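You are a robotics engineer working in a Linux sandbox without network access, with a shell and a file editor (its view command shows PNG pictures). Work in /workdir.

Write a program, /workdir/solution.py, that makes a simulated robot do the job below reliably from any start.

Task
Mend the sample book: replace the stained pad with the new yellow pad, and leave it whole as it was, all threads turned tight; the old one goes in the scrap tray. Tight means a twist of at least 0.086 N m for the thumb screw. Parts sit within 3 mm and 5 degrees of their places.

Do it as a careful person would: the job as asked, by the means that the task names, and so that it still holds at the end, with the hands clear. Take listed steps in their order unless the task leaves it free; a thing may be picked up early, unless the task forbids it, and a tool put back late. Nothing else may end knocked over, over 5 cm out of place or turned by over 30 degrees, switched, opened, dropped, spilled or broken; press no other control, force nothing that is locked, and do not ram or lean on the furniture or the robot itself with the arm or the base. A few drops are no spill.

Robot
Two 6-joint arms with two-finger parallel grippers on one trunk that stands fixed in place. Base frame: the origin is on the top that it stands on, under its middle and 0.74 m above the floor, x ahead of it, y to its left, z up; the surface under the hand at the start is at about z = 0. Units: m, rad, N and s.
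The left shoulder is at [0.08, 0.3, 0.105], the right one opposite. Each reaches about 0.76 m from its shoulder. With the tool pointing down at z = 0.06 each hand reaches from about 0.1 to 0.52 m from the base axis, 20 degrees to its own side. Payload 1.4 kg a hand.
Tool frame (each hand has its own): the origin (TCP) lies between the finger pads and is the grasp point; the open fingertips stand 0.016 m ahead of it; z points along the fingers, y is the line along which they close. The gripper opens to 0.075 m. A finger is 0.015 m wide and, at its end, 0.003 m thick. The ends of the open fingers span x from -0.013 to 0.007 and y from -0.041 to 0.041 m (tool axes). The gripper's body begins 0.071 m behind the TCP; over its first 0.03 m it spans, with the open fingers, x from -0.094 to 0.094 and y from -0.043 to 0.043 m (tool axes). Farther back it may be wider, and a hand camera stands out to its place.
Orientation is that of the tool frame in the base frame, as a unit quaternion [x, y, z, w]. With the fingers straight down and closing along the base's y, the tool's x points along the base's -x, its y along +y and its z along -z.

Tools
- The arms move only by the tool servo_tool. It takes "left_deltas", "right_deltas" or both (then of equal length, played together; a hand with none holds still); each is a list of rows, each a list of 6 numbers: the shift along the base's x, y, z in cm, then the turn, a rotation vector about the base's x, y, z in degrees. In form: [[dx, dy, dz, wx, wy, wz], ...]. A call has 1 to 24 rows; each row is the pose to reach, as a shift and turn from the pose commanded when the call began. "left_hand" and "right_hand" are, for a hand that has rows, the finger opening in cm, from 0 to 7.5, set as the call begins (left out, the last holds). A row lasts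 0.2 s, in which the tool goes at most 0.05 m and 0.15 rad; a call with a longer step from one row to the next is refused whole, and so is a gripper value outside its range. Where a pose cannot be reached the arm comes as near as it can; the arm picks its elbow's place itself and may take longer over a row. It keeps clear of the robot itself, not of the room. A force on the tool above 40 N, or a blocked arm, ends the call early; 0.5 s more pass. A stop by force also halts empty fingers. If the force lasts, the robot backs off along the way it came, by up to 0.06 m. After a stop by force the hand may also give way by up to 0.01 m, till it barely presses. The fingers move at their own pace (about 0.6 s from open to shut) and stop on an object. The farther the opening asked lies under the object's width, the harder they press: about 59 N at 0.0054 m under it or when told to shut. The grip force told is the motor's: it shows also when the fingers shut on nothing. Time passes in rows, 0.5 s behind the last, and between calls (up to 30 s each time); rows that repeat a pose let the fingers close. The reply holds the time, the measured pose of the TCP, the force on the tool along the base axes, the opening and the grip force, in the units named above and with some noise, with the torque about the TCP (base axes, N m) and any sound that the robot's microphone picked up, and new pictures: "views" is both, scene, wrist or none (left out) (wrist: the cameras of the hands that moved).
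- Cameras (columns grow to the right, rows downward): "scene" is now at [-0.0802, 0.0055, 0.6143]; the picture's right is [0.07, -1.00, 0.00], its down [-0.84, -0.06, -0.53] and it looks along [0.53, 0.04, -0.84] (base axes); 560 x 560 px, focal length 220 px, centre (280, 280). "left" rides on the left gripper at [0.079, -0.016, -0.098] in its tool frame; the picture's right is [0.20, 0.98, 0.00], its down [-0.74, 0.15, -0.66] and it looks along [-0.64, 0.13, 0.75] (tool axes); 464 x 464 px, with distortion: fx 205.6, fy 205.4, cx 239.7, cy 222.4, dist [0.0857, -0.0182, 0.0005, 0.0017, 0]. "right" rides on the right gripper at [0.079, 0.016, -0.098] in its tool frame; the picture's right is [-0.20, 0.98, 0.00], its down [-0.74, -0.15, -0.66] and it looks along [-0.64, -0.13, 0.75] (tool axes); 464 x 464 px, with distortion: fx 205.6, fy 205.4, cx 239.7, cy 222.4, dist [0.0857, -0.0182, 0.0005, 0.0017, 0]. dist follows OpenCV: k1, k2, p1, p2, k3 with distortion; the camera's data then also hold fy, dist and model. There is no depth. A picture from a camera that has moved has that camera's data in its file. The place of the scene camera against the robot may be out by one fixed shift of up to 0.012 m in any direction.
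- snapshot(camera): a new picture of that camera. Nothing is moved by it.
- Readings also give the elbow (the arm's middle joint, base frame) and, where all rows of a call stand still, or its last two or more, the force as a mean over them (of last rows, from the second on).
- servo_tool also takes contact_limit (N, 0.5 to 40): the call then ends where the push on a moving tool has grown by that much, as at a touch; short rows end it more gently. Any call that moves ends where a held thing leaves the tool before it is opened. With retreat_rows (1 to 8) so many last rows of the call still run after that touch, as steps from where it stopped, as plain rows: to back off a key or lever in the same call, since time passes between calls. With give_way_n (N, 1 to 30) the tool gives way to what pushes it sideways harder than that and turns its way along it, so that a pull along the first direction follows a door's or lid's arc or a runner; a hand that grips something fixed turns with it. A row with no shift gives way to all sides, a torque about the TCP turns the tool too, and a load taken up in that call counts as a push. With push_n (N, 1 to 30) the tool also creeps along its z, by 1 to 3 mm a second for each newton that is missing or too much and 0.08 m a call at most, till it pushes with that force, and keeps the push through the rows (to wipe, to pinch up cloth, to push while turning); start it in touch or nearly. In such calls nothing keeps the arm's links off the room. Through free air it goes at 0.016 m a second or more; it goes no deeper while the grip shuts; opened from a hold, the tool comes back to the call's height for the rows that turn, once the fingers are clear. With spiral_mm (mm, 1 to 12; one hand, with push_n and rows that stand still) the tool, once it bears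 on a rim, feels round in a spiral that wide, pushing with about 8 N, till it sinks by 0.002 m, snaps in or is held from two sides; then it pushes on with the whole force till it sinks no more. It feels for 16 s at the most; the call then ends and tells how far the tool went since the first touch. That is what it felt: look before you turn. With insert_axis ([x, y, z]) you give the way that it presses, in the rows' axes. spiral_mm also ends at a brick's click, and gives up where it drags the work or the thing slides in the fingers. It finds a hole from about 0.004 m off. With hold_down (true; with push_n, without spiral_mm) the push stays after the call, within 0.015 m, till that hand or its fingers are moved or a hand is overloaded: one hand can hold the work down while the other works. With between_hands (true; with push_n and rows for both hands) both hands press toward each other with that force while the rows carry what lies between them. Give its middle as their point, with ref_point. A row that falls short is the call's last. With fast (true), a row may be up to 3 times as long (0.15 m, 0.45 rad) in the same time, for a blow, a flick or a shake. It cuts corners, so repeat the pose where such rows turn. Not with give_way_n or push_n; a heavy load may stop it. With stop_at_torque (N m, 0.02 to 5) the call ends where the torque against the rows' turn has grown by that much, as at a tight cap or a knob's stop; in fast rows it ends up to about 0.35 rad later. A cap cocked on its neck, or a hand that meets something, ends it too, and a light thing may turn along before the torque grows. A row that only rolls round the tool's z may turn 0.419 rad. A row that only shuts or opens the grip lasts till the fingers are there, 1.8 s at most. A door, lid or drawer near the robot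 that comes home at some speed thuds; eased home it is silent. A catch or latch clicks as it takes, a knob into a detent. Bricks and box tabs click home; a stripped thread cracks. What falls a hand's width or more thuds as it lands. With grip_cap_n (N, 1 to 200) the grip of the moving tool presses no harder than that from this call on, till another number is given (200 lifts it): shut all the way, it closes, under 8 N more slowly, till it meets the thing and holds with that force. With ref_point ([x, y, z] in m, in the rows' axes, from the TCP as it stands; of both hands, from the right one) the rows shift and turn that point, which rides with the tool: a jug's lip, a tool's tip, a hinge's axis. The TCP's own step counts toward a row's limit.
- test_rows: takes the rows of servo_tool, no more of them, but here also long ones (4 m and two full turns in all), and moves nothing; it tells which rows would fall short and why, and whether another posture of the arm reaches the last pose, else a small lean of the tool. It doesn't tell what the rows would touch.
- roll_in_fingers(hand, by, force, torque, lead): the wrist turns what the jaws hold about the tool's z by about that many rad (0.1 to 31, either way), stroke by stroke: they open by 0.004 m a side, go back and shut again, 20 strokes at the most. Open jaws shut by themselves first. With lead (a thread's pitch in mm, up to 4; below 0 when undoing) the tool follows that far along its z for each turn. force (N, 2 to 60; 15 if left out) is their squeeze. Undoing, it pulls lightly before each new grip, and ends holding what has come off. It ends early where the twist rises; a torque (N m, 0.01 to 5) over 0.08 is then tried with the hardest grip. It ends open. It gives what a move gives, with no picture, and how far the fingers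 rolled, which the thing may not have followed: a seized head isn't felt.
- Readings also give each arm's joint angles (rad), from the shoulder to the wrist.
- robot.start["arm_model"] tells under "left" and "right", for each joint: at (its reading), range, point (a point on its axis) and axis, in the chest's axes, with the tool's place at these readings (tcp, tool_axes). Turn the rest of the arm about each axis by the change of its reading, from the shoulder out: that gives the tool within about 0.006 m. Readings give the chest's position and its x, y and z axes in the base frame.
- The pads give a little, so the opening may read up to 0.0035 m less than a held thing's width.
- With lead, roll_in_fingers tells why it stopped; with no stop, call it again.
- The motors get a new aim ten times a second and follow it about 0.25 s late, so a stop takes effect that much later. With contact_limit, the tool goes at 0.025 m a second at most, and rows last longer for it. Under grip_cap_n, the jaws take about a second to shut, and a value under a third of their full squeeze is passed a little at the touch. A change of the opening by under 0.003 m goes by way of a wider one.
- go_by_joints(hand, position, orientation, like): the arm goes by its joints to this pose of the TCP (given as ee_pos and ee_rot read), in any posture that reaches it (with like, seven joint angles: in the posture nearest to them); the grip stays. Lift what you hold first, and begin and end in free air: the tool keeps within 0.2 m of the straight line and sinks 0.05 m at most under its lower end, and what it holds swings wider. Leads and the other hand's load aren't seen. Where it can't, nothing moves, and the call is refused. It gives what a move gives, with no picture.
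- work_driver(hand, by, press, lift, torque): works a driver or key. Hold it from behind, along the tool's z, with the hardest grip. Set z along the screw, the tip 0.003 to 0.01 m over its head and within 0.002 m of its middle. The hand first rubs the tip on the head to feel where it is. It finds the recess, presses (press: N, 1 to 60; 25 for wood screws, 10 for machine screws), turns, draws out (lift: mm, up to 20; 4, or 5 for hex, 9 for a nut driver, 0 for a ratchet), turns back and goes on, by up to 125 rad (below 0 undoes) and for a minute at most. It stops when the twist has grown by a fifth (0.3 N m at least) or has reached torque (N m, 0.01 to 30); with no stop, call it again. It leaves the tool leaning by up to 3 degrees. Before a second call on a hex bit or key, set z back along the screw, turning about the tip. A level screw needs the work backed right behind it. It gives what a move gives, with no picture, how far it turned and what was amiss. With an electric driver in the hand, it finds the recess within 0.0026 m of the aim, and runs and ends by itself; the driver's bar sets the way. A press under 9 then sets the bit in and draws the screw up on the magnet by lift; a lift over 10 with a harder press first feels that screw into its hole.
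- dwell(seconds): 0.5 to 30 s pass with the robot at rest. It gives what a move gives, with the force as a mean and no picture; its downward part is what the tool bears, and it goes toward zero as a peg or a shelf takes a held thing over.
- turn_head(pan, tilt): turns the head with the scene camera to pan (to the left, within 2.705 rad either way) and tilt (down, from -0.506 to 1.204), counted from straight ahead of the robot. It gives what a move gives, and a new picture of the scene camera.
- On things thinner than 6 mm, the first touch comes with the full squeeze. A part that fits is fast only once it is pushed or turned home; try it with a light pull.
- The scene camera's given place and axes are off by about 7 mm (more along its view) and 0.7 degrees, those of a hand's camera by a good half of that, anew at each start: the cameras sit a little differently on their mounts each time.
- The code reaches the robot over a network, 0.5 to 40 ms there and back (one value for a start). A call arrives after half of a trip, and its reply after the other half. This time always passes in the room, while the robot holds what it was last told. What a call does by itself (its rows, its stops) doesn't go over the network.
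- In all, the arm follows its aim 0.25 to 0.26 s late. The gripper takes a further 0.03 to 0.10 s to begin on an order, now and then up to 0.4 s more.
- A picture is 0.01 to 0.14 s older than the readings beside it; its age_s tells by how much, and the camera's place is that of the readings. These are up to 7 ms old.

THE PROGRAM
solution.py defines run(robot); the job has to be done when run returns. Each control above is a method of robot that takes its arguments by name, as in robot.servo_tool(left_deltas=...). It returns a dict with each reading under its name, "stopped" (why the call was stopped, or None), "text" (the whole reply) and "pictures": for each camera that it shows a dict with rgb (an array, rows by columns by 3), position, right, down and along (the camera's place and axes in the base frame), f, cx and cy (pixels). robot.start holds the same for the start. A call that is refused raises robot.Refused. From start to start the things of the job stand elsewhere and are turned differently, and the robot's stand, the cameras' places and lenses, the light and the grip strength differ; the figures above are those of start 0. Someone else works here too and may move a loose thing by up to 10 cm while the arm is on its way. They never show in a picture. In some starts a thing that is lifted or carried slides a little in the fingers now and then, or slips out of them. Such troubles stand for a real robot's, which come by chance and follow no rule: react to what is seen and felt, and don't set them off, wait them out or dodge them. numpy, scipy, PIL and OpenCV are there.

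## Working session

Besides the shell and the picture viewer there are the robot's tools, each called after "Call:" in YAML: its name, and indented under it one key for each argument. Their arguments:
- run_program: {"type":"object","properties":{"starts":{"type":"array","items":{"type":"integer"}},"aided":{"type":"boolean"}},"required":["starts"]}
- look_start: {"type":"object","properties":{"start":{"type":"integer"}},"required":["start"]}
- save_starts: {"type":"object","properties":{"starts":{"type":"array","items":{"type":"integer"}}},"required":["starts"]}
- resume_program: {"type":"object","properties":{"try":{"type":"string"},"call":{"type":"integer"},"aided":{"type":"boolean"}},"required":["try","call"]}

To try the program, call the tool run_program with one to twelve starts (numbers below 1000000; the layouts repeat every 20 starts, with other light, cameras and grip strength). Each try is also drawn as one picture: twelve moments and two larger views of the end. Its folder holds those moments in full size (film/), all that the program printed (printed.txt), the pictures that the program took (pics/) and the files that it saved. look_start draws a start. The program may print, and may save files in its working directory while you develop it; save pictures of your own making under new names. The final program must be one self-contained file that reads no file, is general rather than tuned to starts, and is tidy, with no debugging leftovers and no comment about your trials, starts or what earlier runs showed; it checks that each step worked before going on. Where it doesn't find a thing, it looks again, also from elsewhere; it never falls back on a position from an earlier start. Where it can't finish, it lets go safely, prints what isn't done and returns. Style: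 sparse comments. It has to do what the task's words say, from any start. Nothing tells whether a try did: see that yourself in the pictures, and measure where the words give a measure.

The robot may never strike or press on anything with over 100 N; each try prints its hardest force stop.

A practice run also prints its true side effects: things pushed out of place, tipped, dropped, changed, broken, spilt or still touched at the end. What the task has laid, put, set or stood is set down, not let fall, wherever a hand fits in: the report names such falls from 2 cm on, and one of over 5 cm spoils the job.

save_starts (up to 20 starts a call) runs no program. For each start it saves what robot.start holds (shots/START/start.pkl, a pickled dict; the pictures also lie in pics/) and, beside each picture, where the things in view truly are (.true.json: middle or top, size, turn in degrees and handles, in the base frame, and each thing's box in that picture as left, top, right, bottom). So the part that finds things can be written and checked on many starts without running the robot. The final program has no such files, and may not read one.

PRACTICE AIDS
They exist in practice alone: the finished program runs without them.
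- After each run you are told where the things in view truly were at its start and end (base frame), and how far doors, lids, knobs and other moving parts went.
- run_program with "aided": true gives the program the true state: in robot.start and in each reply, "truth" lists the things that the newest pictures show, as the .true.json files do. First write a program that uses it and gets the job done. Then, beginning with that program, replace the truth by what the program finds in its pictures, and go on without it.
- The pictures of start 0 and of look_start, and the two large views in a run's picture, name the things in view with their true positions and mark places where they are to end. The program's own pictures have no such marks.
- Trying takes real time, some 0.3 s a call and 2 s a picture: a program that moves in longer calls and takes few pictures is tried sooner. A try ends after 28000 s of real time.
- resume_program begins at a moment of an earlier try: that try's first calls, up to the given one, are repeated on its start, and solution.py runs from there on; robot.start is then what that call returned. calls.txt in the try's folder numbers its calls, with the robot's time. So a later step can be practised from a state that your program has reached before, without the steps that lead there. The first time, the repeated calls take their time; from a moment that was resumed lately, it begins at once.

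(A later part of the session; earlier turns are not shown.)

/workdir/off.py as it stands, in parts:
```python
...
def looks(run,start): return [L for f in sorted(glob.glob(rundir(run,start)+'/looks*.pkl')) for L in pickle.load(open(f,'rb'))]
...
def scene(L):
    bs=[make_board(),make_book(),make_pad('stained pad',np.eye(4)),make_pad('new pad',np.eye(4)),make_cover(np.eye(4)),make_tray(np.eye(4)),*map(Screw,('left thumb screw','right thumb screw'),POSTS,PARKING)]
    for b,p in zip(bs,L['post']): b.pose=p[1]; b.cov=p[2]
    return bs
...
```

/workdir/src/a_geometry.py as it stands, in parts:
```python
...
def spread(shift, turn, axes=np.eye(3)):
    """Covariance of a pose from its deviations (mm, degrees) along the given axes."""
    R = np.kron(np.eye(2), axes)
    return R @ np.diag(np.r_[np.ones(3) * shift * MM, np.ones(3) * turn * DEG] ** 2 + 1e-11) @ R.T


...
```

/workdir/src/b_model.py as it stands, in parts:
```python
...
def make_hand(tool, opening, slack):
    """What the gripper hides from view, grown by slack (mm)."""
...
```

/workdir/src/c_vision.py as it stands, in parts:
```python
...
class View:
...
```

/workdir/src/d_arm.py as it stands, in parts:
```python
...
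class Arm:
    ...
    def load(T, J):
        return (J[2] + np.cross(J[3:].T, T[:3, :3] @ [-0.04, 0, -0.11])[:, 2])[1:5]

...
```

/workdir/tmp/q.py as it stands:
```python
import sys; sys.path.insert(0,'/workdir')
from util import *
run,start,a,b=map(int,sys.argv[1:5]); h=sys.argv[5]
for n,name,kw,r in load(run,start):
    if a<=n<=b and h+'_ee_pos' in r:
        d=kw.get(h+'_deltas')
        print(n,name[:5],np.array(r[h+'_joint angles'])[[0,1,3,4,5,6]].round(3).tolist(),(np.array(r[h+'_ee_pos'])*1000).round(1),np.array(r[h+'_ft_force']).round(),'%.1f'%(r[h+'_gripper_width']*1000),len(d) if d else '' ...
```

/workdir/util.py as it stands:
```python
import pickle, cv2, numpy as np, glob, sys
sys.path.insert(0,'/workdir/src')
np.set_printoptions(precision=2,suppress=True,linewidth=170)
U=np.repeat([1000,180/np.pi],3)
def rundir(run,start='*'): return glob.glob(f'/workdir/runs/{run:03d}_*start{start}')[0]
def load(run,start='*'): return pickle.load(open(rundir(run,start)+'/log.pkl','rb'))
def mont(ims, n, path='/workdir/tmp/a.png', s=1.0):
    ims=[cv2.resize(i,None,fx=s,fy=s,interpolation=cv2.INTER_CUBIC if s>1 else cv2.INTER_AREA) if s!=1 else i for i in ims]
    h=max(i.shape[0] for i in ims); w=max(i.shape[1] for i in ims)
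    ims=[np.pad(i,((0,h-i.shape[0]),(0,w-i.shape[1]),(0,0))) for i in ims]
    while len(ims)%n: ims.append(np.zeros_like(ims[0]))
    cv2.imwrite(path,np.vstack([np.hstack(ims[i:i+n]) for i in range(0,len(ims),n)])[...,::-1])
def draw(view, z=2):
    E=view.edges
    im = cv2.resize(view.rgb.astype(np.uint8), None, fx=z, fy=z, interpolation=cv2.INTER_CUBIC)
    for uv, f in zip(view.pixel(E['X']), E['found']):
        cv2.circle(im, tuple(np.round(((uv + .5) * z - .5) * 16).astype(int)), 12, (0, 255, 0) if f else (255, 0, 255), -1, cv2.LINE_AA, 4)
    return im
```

```bash
cd /workdir; awk '/CHECKPOINT overr/{f=1} f{print; n++} n>75{exit}' runs/024_start7/notes.txt | sed 's/ work:/ /; s/book \[[^]]*\]//' | cut -c1-150
```

```text
661 CHECKPOINT overr t=1073
662 TROUBLE Trouble('the left camera does not see the board as expected')
667 look l [-82.8 -50.9  50.1] jump [-2.2 -1.6 -1.1 -0.2  0.6  0.1]  w0 290/0.66 book:66/0.73 stai:43/0.48 new :33/0.97 cove:51/0.94 scra:112/0.07 lef
679 look r [-70.9 -43.2  93.8] jump [-1.   0.4 -1.5 -0.   0.3 -0.3]  w0 431/0.79 book:99/0.74 cove:158/0.62 scra:73/0.25 left:24/0.83
681 look r [-76.3 -41.7  94.4] jump [-0.8 -0.1  1.1 -0.  -0.   0.2]  w0 213/0.90 book:131/0.89 stai:92/0.23 new :36/1.00 cove:125/0.98 scra:93/0.03 le
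683 look r [-73.5 -42.8  84.3] jump [ 0.2  0.3 -0.5 -0.   0.  -0.1]  w0 318/0.30 book:135/0.90 stai:127/0.45 new :51/1.00 cove:166/0.86 scra:109/0.00
683 HUNT right thumb screw [-74.85 -43.66  21.8 ] tilt 69 head -123 ev 1417/1804 true ([-73, -45, 20], -35.0, 48)
690 look r [-80.6 -55.7  61.3] jump [ 2.7 -0.1  0.1  0.5 -0.4  0. ]  w2 208/0.33 book:122/0.86 stai:37/0.95 new :46/0.96 cove:71/0.76 scra:122/0.00 le
692 look r [-80.2 -53.1  37.6] jump [-0.3  0.1  0.3  0.  -0.   0.1]  w0 191/0.41 book:87/0.82 stai:23/0.70 new :41/0.95 cove:47/0.70 scra:118/0.05 rig
695 look r [-81.6 -52.8  32. ] jump [-1.   0.4 -0.2 -0.1  0.   0.1]  w0 196/0.35 book:79/0.77 stai:20/0.70 new :36/1.00 cove:40/0.68 scra:115/0.05 rig
697 look r [-81.5 -52.9  32. ] jump [-0.1  0.1  0.   0.   0.   0. ]  w0 214/0.33 book:67/0.67 stai:20/0.70 new :32/1.00 cove:28/0.89 scra:113/0.08 rig
697 picked up, slant -33 skew 0.00 [ -73.07  -40.02   20.88   69.     52.21 -119.33] true ([-74, -45, 20], -35.0, 49)
705 look r [-79.4 -49.9  52.1] jump [-0.1 -1.  -0.1 -0.1  0.1 -0.4]  w1 195/0.43 book:187/0.86 stai:87/0.20 new :69/1.00 cove:202/0.94 scra:149/0.29 l
718 look r [-63.6 -55.3  84.3] jump [ 0.7  1.3 -0.5 -0.1 -0.   0.1]  w2 389/0.86 book:86/0.60 stai:47/0.85 cove:96/0.84 scra:99/0.23 left:13/1.00
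721 look r [-71.5 -52.9  88.1] jump [-0.4 -0.1  0.5  0.  -0.   0. ]  w0 208/0.78 book:156/0.59 stai:107/0.14 new :36/1.00 cove:141/0.94 scra:109/0.09 
723 TROUBLE Trouble('the right camera does not see the board as expected')
727 look r [-63.5 -55.7  87.9] jump [ 0.4  0.1 -0.5 -0.   0.  -0.1]  w0 390/0.87 book:88/0.69 stai:47/0.79 cove:96/0.70 scra:98/0.39 left:14/0.79
730 look r [-70.8 -52.   91.1] jump [-0.3  0.1  0.1  0.  -0.1  0. ]  w0 206/0.43 book:150/0.57 stai:104/0.66 new :34/1.00 cove:139/0.91 scra:104/0.03 
732 look r [-68.1 -51.8  89.7] jump [-0.2  0.1  0.7 -0.  -0.  -0.1]  w0 321/0.34 book:141/0.95 stai:133/0.54 new :55/1.00 cove:180/0.84 scra:116/0.34 
732 HUNT right thumb screw [-79.52 -45.26  22.81] tilt 90 head 117 ev 856/1577 true ([-80, -45, 23], -62.0, 90)
739 look l [-83.1 -29.1  59.1] jump [ 2.5  1.3  2.2  0.2 -0.8  0.3]  w1 149/0.47 book:196/0.92 stai:19/0.11 new :62/1.00 cove:216/0.88 scra:82/0.04 ri
741 look l [-84.6 -30.3  33.7] jump [ 0.4  0.6 -0.3  0.   0.1  0.1]  w0 108/0.57 book:170/0.86 stai:5/0.00 new :52/0.96 cove:136/0.87 scra:72/0.00 rig
751 look l [-87.6 -33.1  31. ] jump [-1.  -0.4  0.1 -0.1  0.2 -0.2]  w0 105/0.56 book:159/0.91 stai:1/0.00 new :48/0.96 cove:126/0.91 scra:65/0.04 rig
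756 look l [-85.9 -32.4  30.6] jump [ 0.2  0.2  0.1  0.  -0.  -0. ]  w0 102/0.51 book:160/0.90 stai:3/0.33 new :47/0.96 cove:132/0.82 scra:65/0.08 rig
758 look l [-85.7 -32.1  30.7] jump [0.  0.1 0.  0.  0.  0. ]  w0 94/0.46 book:173/0.90 stai:10/0.00 new :52/0.98 cove:143/0.79 scra:80/0.07 righ:11/1
758 picked up, slant -54 skew 0.00 [-78.33 -46.92  22.81 -89.58  50.05  84.88] true ([-79, -45, 23], -63.0, 90)
766 look l [-81.1 -50.5  47.4] jump [-0.4 -0.7 -1.7  0.1  0.  -0.1]  w1 219/0.85 book:106/0.85 stai:61/0.95 new :20/1.00 cove:66/0.66 scra:94/0.49
778 look r [-72.5 -44.9  97.9] jump [ 0.1  0.2 -0.6  0.1  0.1  0.1]  w0 430/0.83 book:97/0.78 stai:3/0.67 cove:156/0.62 scra:75/0.00 left:23/0.74
780 look r [-79.8 -42.2  97.3] jump [-0.5 -0.2  0.1 -0.1  0.   0.1]  w1 225/0.47 book:129/0.84 stai:93/0.18 new :36/1.00 cove:123/0.98 scra:96/0.72 le
782 look r [-76.9 -44.   88. ] jump [ 0.   0.1  0.3  0.  -0.  -0. ]  w0 322/0.32 book:126/0.94 stai:129/0.47 new :52/0.98 cove:161/0.85 scra:111/0.07
782 HUNT right thumb screw [-76.71 -44.24  21.77] tilt 68 head -114 ev 1344/1744 true ([-76, -46, 20], 9.0, 49)
785 TROUBLE Trouble('the right camera does not see the board as expected')
790 look r [-81.  -55.6  60.9] jump [ 1.4 -0.4  1.   0.2 -0.4 -0. ]  w1 200/0.38 book:127/0.86 stai:53/0.94 new :48/0.98 cove:78/0.74 scra:114/0.18 le
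792 look r [-81.3 -55.5  36.2] jump [-0.1 -0.3 -0.2 -0.1  0.   0. ]  w0 189/0.49 book:93/0.83 stai:31/0.71 new :44/1.00 cove:44/0.89 scra:131/0.13 lef
798 look r [-83.  -54.   31.2] jump [-0.4  0.3  0.   0.  -0.   0.1]  w0 184/0.51 book:86/0.77 stai:25/0.84 new :40/0.97 cove:37/0.95 scra:133/0.04 rig
801 look r [-82.4 -54.3  31.3] jump [-0.2  0.1  0.   0.   0.   0. ]  w0 192/0.45 book:85/0.80 stai:26/0.77 new :41/1.00 cove:37/0.86 scra:133/0.07 rig
803 look r [-82.4 -54.3  31.3] jump [ 0. -0. -0. -0. -0. -0.]  w0 183/0.35 book:83/0.75 stai:26/0.77 new :38/1.00 cove:35/0.89 scra:132/0.11 righ:13/0
803 picked up, slant -33 skew 0.00 [ -75.37  -40.47   20.84   61.85   58.47 -116.93] true ([-77, -45, 20], 9.0, 49)
812 look r [-80.7 -49.8  49. ] jump [-0.7 -0.2 -0.4 -0.2  0.1 -0.1]  w0 305/0.70 book:137/0.44 stai:37/0.00 new :54/0.96 cove:213/0.85 scra:80/0.00 le
828 look r [-88.4 -39.5  93.9] jump [-0.   0.3 -0.7  0.   0.3 -0.2]  w0 420/0.75 book:120/0.78 cove:201/0.80 scra:50/0.48 left:26/0.77
830 look r [-94.4 -39.3  89.6] jump [-0.3 -0.2  0.1 -0.1 -0.1 -0. ]  w0 196/0.53 book:128/0.80 stai:92/0.28 new :37/1.00 cove:118/0.97 scra:94/0.45 le
832 look r [-89.9 -39.8  86.2] jump [ 0.1 -0.3  0.  -0.1 -0.   0. ]  w0 320/0.36 book:112/0.89 stai:127/0.39 new :44/0.98 cove:139/0.90 scra:106/0.06
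832 HUNT right thumb screw [-77.17 -48.83  22.81] tilt 90 head -54 ev 1098/1531 true ([-77, -50, 23], 125.0, 90)
840 look r [-67.9 -59.9  61. ] jump [ 0.8  0.3  1.2  0.1 -0.3  0.2]  w0 287/0.72 book:151/0.70 stai:44/0.84 new :56/0.98 cove:174/0.93 scra:109/0.10 l
842 look r [-69.5 -60.4  37.9] jump [-0.2  0.   0.   0.1  0.   0. ]  w1 146/0.88 book:158/0.63 stai:73/0.85 new :61/0.93 cove:142/0.92 scra:109/0.29 l
848 look r [-69.2 -60.   30.8] jump [ 0.4 -0.3  0.   0.  -0.  -0.1]  w0 111/0.88 book:155/0.61 stai:75/0.47 new :61/0.97 cove:103/0.88 scra:122/0.35 r
850 look r [-69.1 -60.1  30.8] jump [ 0. -0. -0.  0.  0. -0.]  w0 121/0.88 book:159/0.55 stai:75/0.55 new :61/0.93 cove:114/0.86 scra:124/0.40 righ:13
850 picked up, slant -54 skew -0.00 [-78.96 -46.35  22.81  31.52  89.18 -53.52] true ([-77, -49, 23], 126.0, 90)
859 look r [-79.2 -49.1  52.6] jump [ 1.7 -1.3 -1.3 -0.1  0.2 -0.4]  w0 334/0.72 book:142/0.70 stai:56/0.41 cove:264/0.84 scra:99/0.00 left:41/0.93
872 look r [-85.9 -43.4  95. ] jump [-1.6  1.   0.2  0.1  0.   0.2]  w0 432/0.78 book:112/0.72 cove:187/0.80 scra:66/0.12 left:25/0.84
874 look r [-85.9 -46.   90. ] jump [-0.4  0.1 -0.  -0.1 -0.1 -0. ]  w0 203/0.48 book:130/0.60 stai:100/0.25 new :42/1.00 cove:120/0.98 scra:102/0.30 
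876 look r [-84.7 -45.6  85. ] jump [-0.4  0.  -0.  -0.  -0.   0.1]  w0 311/0.31 book:122/0.89 stai:130/0.40 new :45/1.00 cove:147/0.87 scra:111/0.17
876 HUNT right thumb screw [-83.57 -46.86  20.03] tilt 52 head -41 ev 1291/1695 true ([-83, -47, 20], 90.0, 49)
885 look r [-74.6 -56.9  53.5] jump [ 0.5  0.1  0.8  0.1 -0.1  0.1]  w0 203/0.85 book:138/0.50 stai:42/0.79 new :52/1.00 cove:166/0.92 scra:91/0.64 le
887 look r [-73.7 -55.8  38.4] jump [ 0. -0.  0.  0. -0.  0.]  w0 159/0.86 book:140/0.52 stai:50/0.74 new :53/1.00 cove:152/0.87 scra:105/0.20 left:13
891 look r [-74.7 -55.8  31.1] jump [ 0.  0. -0.  0. -0.  0.]  w0 129/0.84 book:137/0.54 stai:53/0.62 new :52/0.98 cove:122/0.80 scra:115/0.19 righ:35
893 look r [-74.7 -55.7  31.1] jump [ 0.1 -0.  -0.   0.  -0.  -0. ]  w0 130/0.82 book:136/0.54 stai:53/0.62 new :52/1.00 cove:124/0.88 scra:115/0.19 r
893 picked up, slant -16 skew 0.00 [-85.68 -45.95  18.49  24.85  46.19 -24.7 ] true ([-84, -47, 20], 92.0, 49)
903 look r [-82.4 -51.6  44.4] jump [-0.4 -0.7 -1.2 -0.1  0.2 -0.2]  w0 150/0.52 book:184/0.91 stai:35/0.00 new :64/1.00 cove:162/0.91 scra:168/0.13 l
914 look r [-67.1 -51.5  89.4] jump [ 0.4  0.8 -0.1 -0.  -0.3  0.1]  w1 404/0.85 book:88/0.74 stai:35/0.63 cove:106/0.92 scra:91/0.20 left:17/0.82
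916 look r [-66.1 -52.4  97.8] jump [-0.2 -0.2  0.5  0.   0.   0. ]  w0 219/0.85 book:140/0.78 stai:105/0.52 new :21/1.00 cove:125/0.97 scra:105/0.62 
918 look r [-65.5 -52.6  89.4] jump [ 0.   0.4  0.2  0.  -0.  -0.2]  w0 320/0.38 book:148/0.97 stai:134/0.50 new :57/0.98 cove:183/0.85 scra:120/0.33 
918 HUNT right thumb screw [-66.15 -49.91  20.03] tilt 52 head 145 ev 1202/1680 true ([-67, -49, 20], -62.0, 48)
924 look l [-75.8 -42.6  58.1] jump [ 0.4 -1.   1.1 -0.3 -0.1  0.1]  w0 164/0.49 book:202/0.89 stai:48/0.00 new :72/0.99 cove:155/0.97 scra:188/0.24 l
926 look l [-75.6 -43.2  35.6] jump [-0.1  0.   0.2 -0.   0.   0. ]  w0 144/0.46 book:174/0.94 stai:39/0.00 new :65/0.95 cove:121/0.89 scra:155/0.28 r
928 look l [-76.4 -42.5  32.3] jump [-0.2  0.   0.1  0.   0.  -0. ]  w1 142/0.46 book:170/0.90 stai:36/0.00 new :63/0.97 cove:115/0.86 scra:152/0.24 r
930 look l [-76.6 -42.7  32.4] jump [-0.4 -0.3  0.1  0.   0.  -0.1]  w0 135/0.41 book:172/0.91 stai:37/0.00 new :60/0.98 cove:124/0.90 scra:166/0.26 r
930 picked up, slant -17 skew -0.00 [-64.92 -51.19  18.49 -65.49  30.16 145.67] true ([-67, -50, 20], -59.0, 49)
938 look l [111.1 -18.7  59.5] jump [-0.1  1.4 -1.8  0.4  0.1 -0.2]  w0 247/0.67 book:184/0.51 new :71/0.96 cove:242/0.68 left:27/0.89
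945 look l [111.8 -23.6  56.5] jump [ 0.2 -0.2 -0.4  0.  -0.  -0. ]  w1 233/0.69 book:176/0.51 new :68/1.00 cove:235/0.65 left:23/0.91
945 above [ 1.55 -0.26 12.26 -0.11  0.14  0.02] true ([111, -27, 40], 40.0, 3)
946 pressed [ 0.42 -0.52  5.96  0.05  1.   -0.03] true ([110, -27, 34], 40.0, 3)
948 look l [110.8 -23.7  50.8] jump [ 0.3  0.8  0.5 -0.  -0.   0.1]  w0 224/0.65 book:181/0.48 new :68/1.00 cove:224/0.79 left:22/0.86
948 down [ 0.61 -0.49  6.5  -0.39  0.18  0.08] true ([110, -27, 34], 40.0, 4)
955 look l [112.  -24.2  55.7] jump [-0.1  0.2 -0.6  0.1  0.1  0. ]  w1 230/0.70 book:178/0.48 new :67/1.00 cove:233/0.72 left:22/0.86
962 look l [110.7 -24.7  56. ] jump [-0.2 -0.8  0.1 -0.1 -0.  -0.1]  w0 228/0.66 book:175/0.50 new :67/1.00 cove:239/0.72 left:22/0.86
```

```bash
cd /workdir; ls runs/024_start7/pics | sed -n 1,3p; grep -n "" runs/024_start7/calls.txt | sed -n 660,666p | cut -c1-200; awk '/CHECKPOINT tightl/{f=1} f{print; n++} n>8{exit}' runs/024_start7/notes.txt | cut -c1-200; grep -h TROUBLE runs/024_*/notes.txt | sed 's/^[0-9]* //' | cut -c1-120| sort | uniq -c | sort -rn; python - <<'E'
from util import *
ims=[cv2.imread(f'/workdir/runs/024_start7/fit/{n:04d}.jpg')[...,::-1] for n in (683,690)]
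mont(ims,2)
E
```

```text
000_left.json
000_left.png
000_right.json
660:660 1069.8 s servo_tool
661:661 1072.6 s servo_tool
662:662 1072.6 s snapshot
663:663 1074.8 s servo_tool
664:664 1076.9 s servo_tool
665:665 1079.7 s servo_tool
666:666 1082.2 s servo_tool
634 CHECKPOINT tightl t=1028
640 look l [111.5 -21.   63.8] jump [ 1.   0.9  0.8 -0.1 -0.1  0.2] book [-0.   0.4 -0.  -0.8] w0 work:276/0.64 book:208/0.52 new :72/0.99 cove:196/0.65 left:23/0.87 righ:34/0.62
642 look l [110.  -22.2  49.6] jump [-0.1 -0.5 -0.1 -0.  -0.  -0. ] book [-0.   0.4 -0.  -0.8] w0 work:281/0.62 book:210/0.53 new :74/1.00 cove:180/0.75 left:17/0.94 righ:36/0.58
651 look l [109.3 -23.3  45.2] jump [-0.4 -0.4 -0.4  0.   0.1 -0.1] book [-0.   0.3 -0.  -0.7] w0 work:272/0.68 book:208/0.53 new :74/1.00 cove:174/0.73 left:17/0.94 righ:37/0.70
653 look l [109.3 -23.3  45.2] jump [ 0.1 -0.2  0.1 -0.   0.   0. ] book [-0.   0.4 -0.  -0.7] w0 work:262/0.65 book:219/0.53 new :77/1.00 cove:177/0.77 left:19/0.89 righ:15/0.73
653 gripped [109.28 -23.2   24.     0.     0.    -0.04] true ([109, -24, 27], -2.0, 0)
661 CHECKPOINT overr t=1073
662 TROUBLE Trouble('the left camera does not see the board as expected')
667 look l [-82.8 -50.9  50.1] jump [-2.2 -1.6 -1.1 -0.2  0.6  0.1] book [-0.1  0.4 -0.  -0.7] w0 work:290/0.66 book:66/0.73 stai:43/0.48 new :33/0.97 cove:51/0.94 scra:112/0.07 left:1/0.00
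     26 TROUBLE Trouble('the right camera does not see the board as expected')
     14 TROUBLE Trouble('the new pad could not be brought over its place')
      5 TROUBLE Trouble('the right thumb screw does not stand in the block')
      4 TROUBLE Trouble('the left camera does not see the board as expected')
      3 TROUBLE Trouble('the new pad would not go on the posts')
      3 TROUBLE Trouble('the new pad is not between the fingers as it should be')
      2 TROUBLE Trouble('the right thumb screw is not between the fingers as it should be')
      2 TROUBLE Trouble('the right thumb screw could not be brought over its place')
      2 TROUBLE Trouble('the new pad slipped out of the fingers')
      1 TROUBLE Trouble('the stained pad does not lie where it was put')
      1 TROUBLE Trouble('the right thumb screw slipped out of the fingers')
      1 TROUBLE Trouble('the right thumb screw is not in its place')
      1 TROUBLE Trouble('the right arm was stopped (stopped in row 2 (right hand): the force on the tool passed its limit at 40 
      1 TROUBLE Trouble('the new pad lies where the fingers cannot get at it')
      1 TROUBLE Trouble('the left thumb screw slipped out of the fingers')
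      1 TROUBLE Trouble('the left arm was stopped (stopped in row 9 (left hand): the held thing left the tool; the commanded pos
```

View /workdir/tmp/a.png

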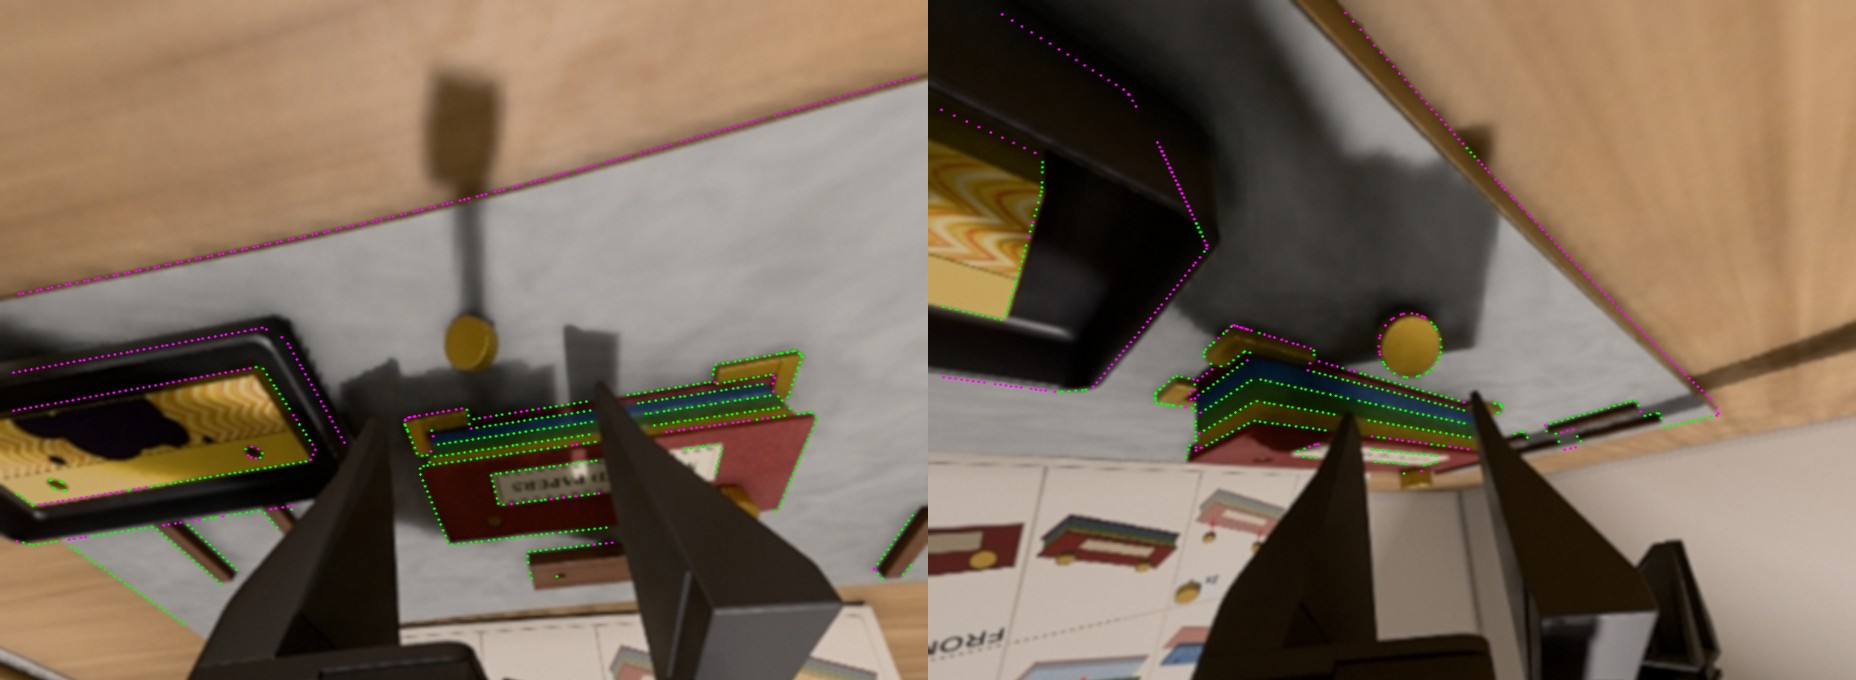

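```bash
cd /workdir; ls runs/024_start7/pics | grep -n png | sed -n 1,8p; ls runs/024_start7/pics | wc -l; python - <<'E'
from off import *
import glob
Ls=looks(24,7)
k=[i for i,L in enumerate(Ls) if L['n']<662][-1]; print(k,Ls[k]['n'])
fs=sorted(glob.glob('/workdir/runs/024_start7/pics/*.png')); print(len(fs),len(Ls))
print([f.split('/')[-1] for f in fs[k:k+12]])
E
```

```text
2:000_left.png
4:000_right.png
6:000_scene.png
8:002_right.png
10:006_right.png
12:008_right.png
14:011_right.png
16:016_left.png
814
129 653
407 395
['154_left.png', '1551_right.png', '1555_right.png', '1558_right.png', '1560_right.png', '1569_right.png', '1580_right.png', '1582_right.png', '1584_right.png', '1587_right.png', '1589_right.png', '1594_right.png']
```

```bash
cd /workdir; python - <<'E'
from off import *
ims=[cv2.imread(f'/workdir/runs/024_start7/pics/662_left.png')[...,::-1], cv2.imread(f'/workdir/runs/024_start7/fit/0653.jpg')[...,::-1]]
ims[0]=cv2.resize(ims[0],None,fx=2,fy=2,interpolation=cv2.INTER_CUBIC)[:680]
mont(ims,2)
E
python tmp/q.py 24 7 653 666 left | cut -c1-120
```

```text
654 servo [0.398, 0.623, 1.295, 1.225, 1.6, 1.646] [439.2  98.3  50.7] [-2.  2. -2.] 20.5 7 ["left joints allow a turn a
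655 servo [0.4, 0.623, 1.295, 1.225, 1.602, 1.646] [439.3  98.1  51.1] [-0. -0. -2.] 20.5 7 ["left joints allow a turn a
656 servo [0.4, 0.616, 1.295, 1.223, 1.602, 1.648] [439.4  97.7  53.8] [ 8. -4.  1.] 20.5 7 ["left joints allow a turn a
657 servo [0.4, 0.616, 1.295, 1.225, 1.602, 1.648] [439.3  97.6  53.9] [ 2.  0. -2.] 20.5 6 ["left joints allow a turn a
658 servo [0.4, 0.614, 1.295, 1.225, 1.602, 1.648] [439.4  97.7  54.4] [ 6. -2. -1.] 20.5 7 ["left joints allow a turn a
659 servo [0.4, 0.611, 1.293, 1.227, 1.602, 1.648] [439.4  97.5  55.9] [ 1.  0. -3.] 20.5 7 ["left joints allow a turn a
660 servo [0.482, 0.459, 1.443, 1.236, 1.6, 1.738] [393.2  82.5  76.7] [ 0. -0. -0.] 20.5 9 ["left joints allow a turn a
661 servo [0.578, 0.377, 1.555, 1.227, 1.599, 1.63] [344.9  67.7  78.4] [ 3. -2.  0.] 20.5 11 ["left joints allow a turn
663 servo [0.578, 0.377, 1.543, 1.25, 1.602, 1.63] [344.   69.   81.9] [-0.  0. -2.] 20.5 5 ["left joints allow a turn a
664 servo [0.578, 0.36, 1.543, 1.248, 1.606, 1.63] [345.1  69.4  87.7] [ 3. -3. -1.] 20.5 8 ["left joints allow a turn a
665 servo [1.084, 0.141, 1.819, 1.251, 2.194, 1.641] [251.5  69.9  94.5] [ 2. -2.  1.] 20.5 11 ["left joints allow a tur
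666 servo [1.086, 0.171, 1.955, 1.087, 2.199, 1.644] [250.7  71.1  53.3] [ 0. -1.  1.] 20.5 10 ["left joints allow a tur[ WARN:0@0.287] global loadsave.cpp:275 findDecoder imread_('/workdir/runs/024_start7/pics/662_left.png'): can't open/read file: check file path/integrity
Traceback (most recent call last):
  File "<stdin>", line 2, in <module>
TypeError: 'NoneType' object is not subscriptable
```

View /workdir/tmp/a.png

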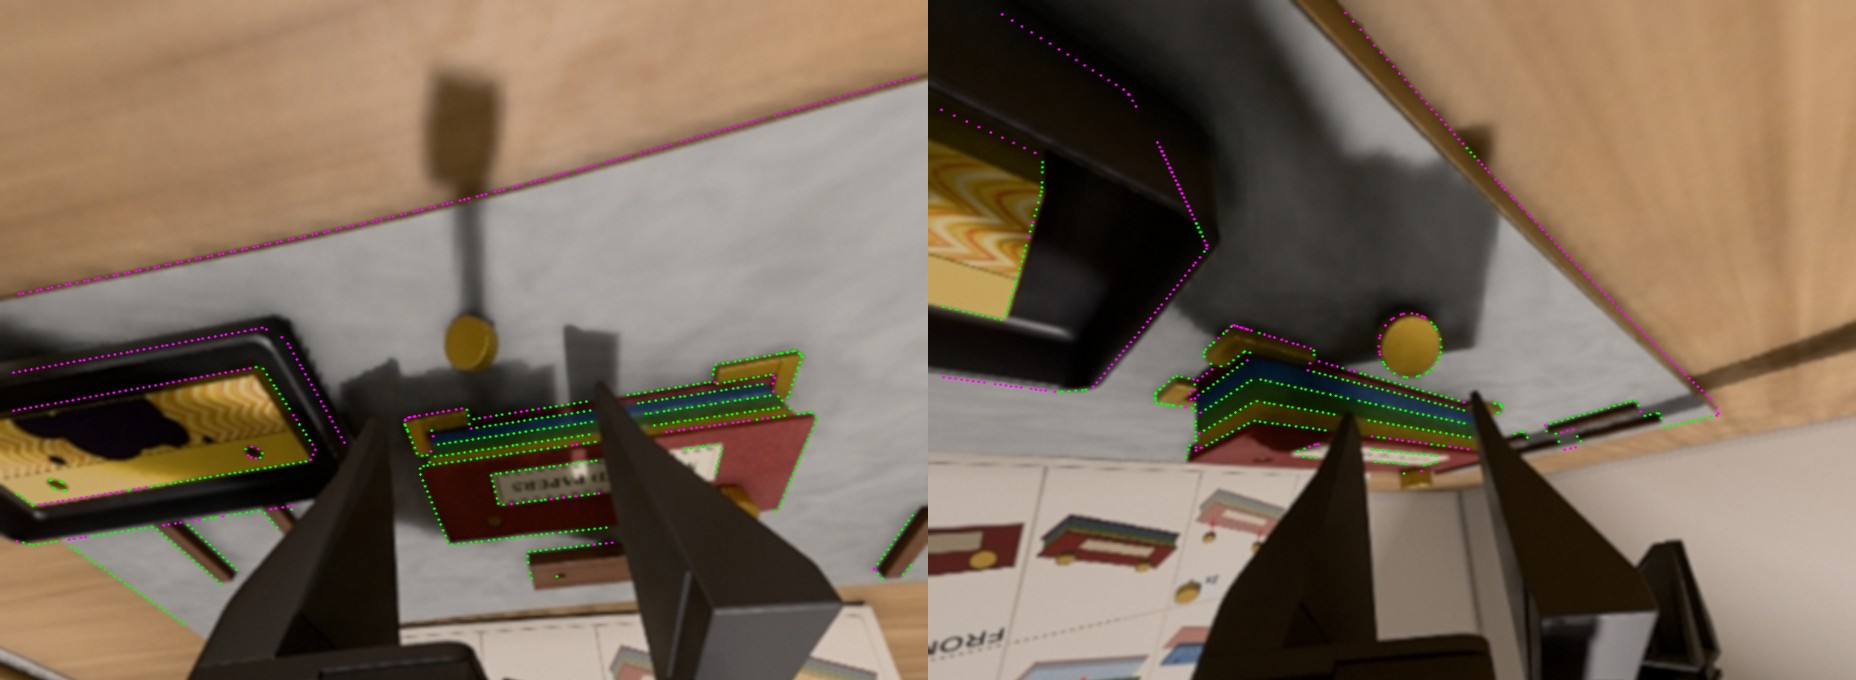

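```bash
cd /workdir; ls runs/024_start7/pics | grep -E "^6[5-7][0-9]_.*png"; python - <<'E'
from off import *
f=[f for f in glob.glob('/workdir/runs/024_start7/pics/66[0-5]_left.png')][0]
ims=[cv2.imread(f)[...,::-1], cv2.imread(f'/workdir/runs/024_start7/fit/0653.jpg')[...,::-1]]
ims[0]=cv2.resize(ims[0],None,fx=2,fy=2,interpolation=cv2.INTER_CUBIC)[:680]
mont(ims,2)
E
```

```text
651_left.png
656_left.png
669_left.pngTraceback (most recent call last):
  File "<stdin>", line 2, in <module>
IndexError: list index out of range
```

View /workdir/tmp/a.png

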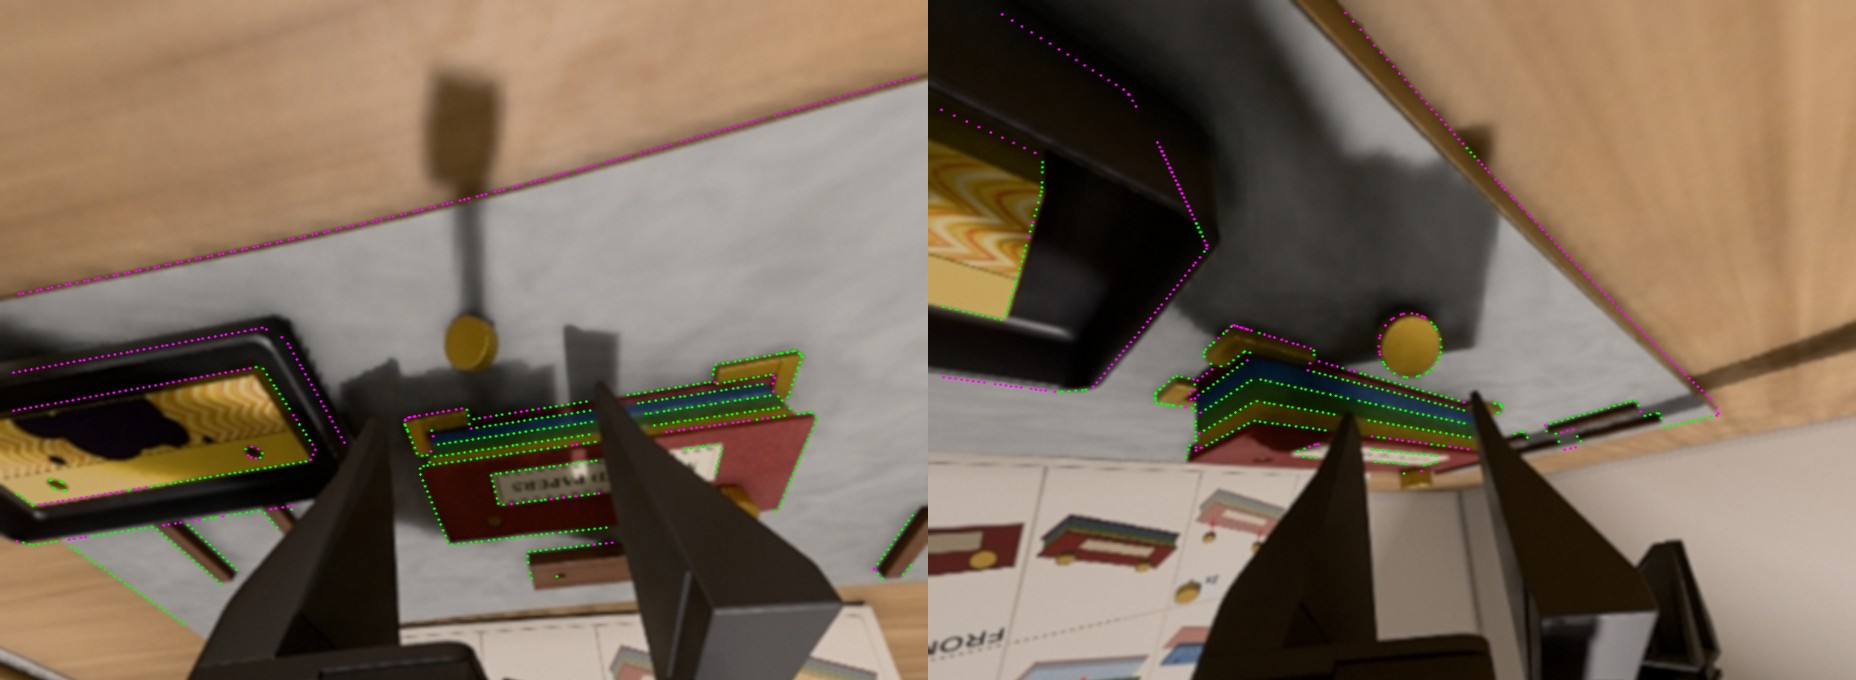

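```bash
cd /workdir; cat >> off.py <<'E'
def picfile(run,start,n):
    """the picture that call n took"""
    fs=sorted((f for f in glob.glob(rundir(run,start)+'/pics/*.png') if not f.split('/')[-1].startswith('000')),key=lambda f:int(f.split('/')[-1].split('_')[0]))
    calls=[c[0] for c in load(run,start) if c[1] in ('snapshot','turn_head')]
    return fs[calls.index(n)]
E
python - <<'E'
from off import *
f=picfile(24,7,662); print(f)
ims=[cv2.imread(f)[...,::-1], cv2.imread(f'/workdir/runs/024_start7/fit/0653.jpg')[...,::-1]]
ims[0]=cv2.resize(ims[0],None,fx=2,fy=2,interpolation=cv2.INTER_CUBIC)[:680]
mont(ims,2,s=.75)
E
```

```text
/workdir/runs/024_start7/pics/719_left.png
```

View /workdir/tmp/a.png

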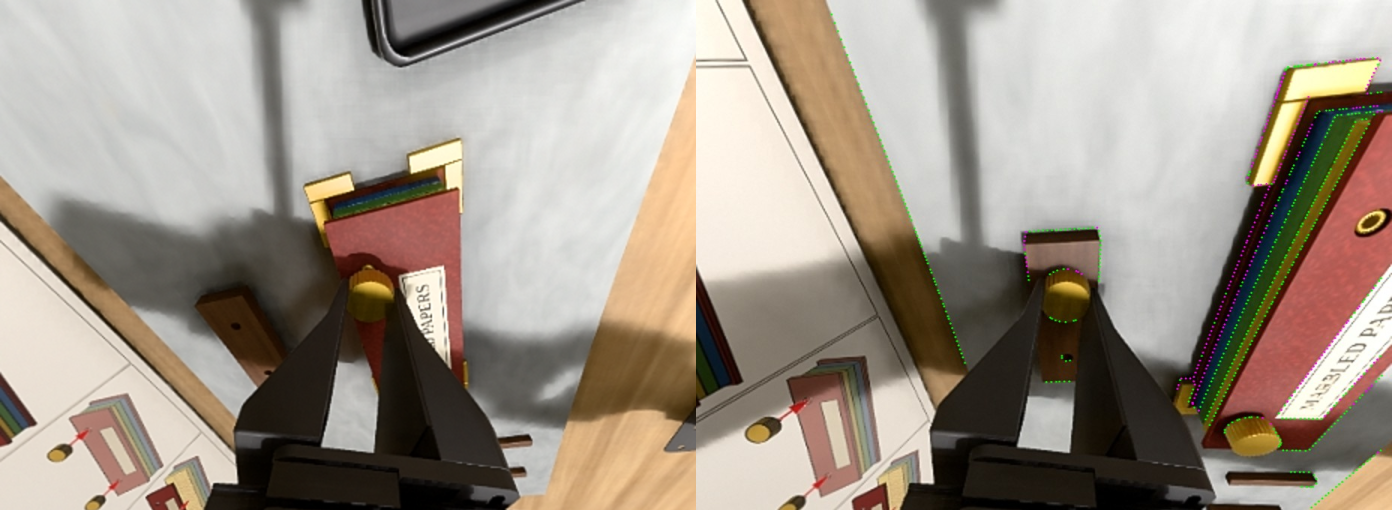

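```bash
cd /workdir; cat >> off.py <<'E'
import json
def picview(run,start,n):
    f=picfile(run,start,n); j=json.load(open(f[:-4]+'.json')); j['rgb']=cv2.imread(f)[...,::-1].copy(); return View(j)
E
cat runs/024_start7/pics/719_left.json; python - <<'E'
from off import *
L=[L for L in looks(24,7) if L['n']==653][0]
v0=picview(24,7,653); v=picview(24,7,662)
v.pose=L['cam']@inv(v0.told)@v.told
bs=scene(L)[:7]
hand=make_hand(v.pose@inv(L['mount']),L['opening'],1.2)
print(fit(v,spread(4,1.5),bs+[hand],bs,[hand],0.05,WIDE))
print([(b.name,b.shown,round(b.seen,2)) for b in bs])
mont([draw(v)[:680]],1)
E
```

```text
{"position": [0.3206, -0.0122, 0.1735], "right": [-0.9515, 0.3076, 0.0086], "down": [0.2308, 0.6949, 0.6811], "along": [0.2036, 0.6501, -0.7321], "f": 205.6, "cx": 239.7, "cy": 222.4, "fy": 205.4, "dist": [0.0857, -0.0182, 0.0005, 0.0017, 0], "model": "radial", "age_s": 0.044}49.73551733555337
[('work board', np.int64(284), np.float64(0.39)), ('book', np.int64(67), np.float64(0.72)), ('stained pad', np.int64(0), np.float64(0.0)), ('new pad', np.int64(0), np.float64(0.0)), ('cover', np.int64(95), np.float64(0.76)), ('scrap tray', np.int64(48), np.float64(0.0)), ('left thumb screw', np.int64(0), np.float64(0.0))]
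```

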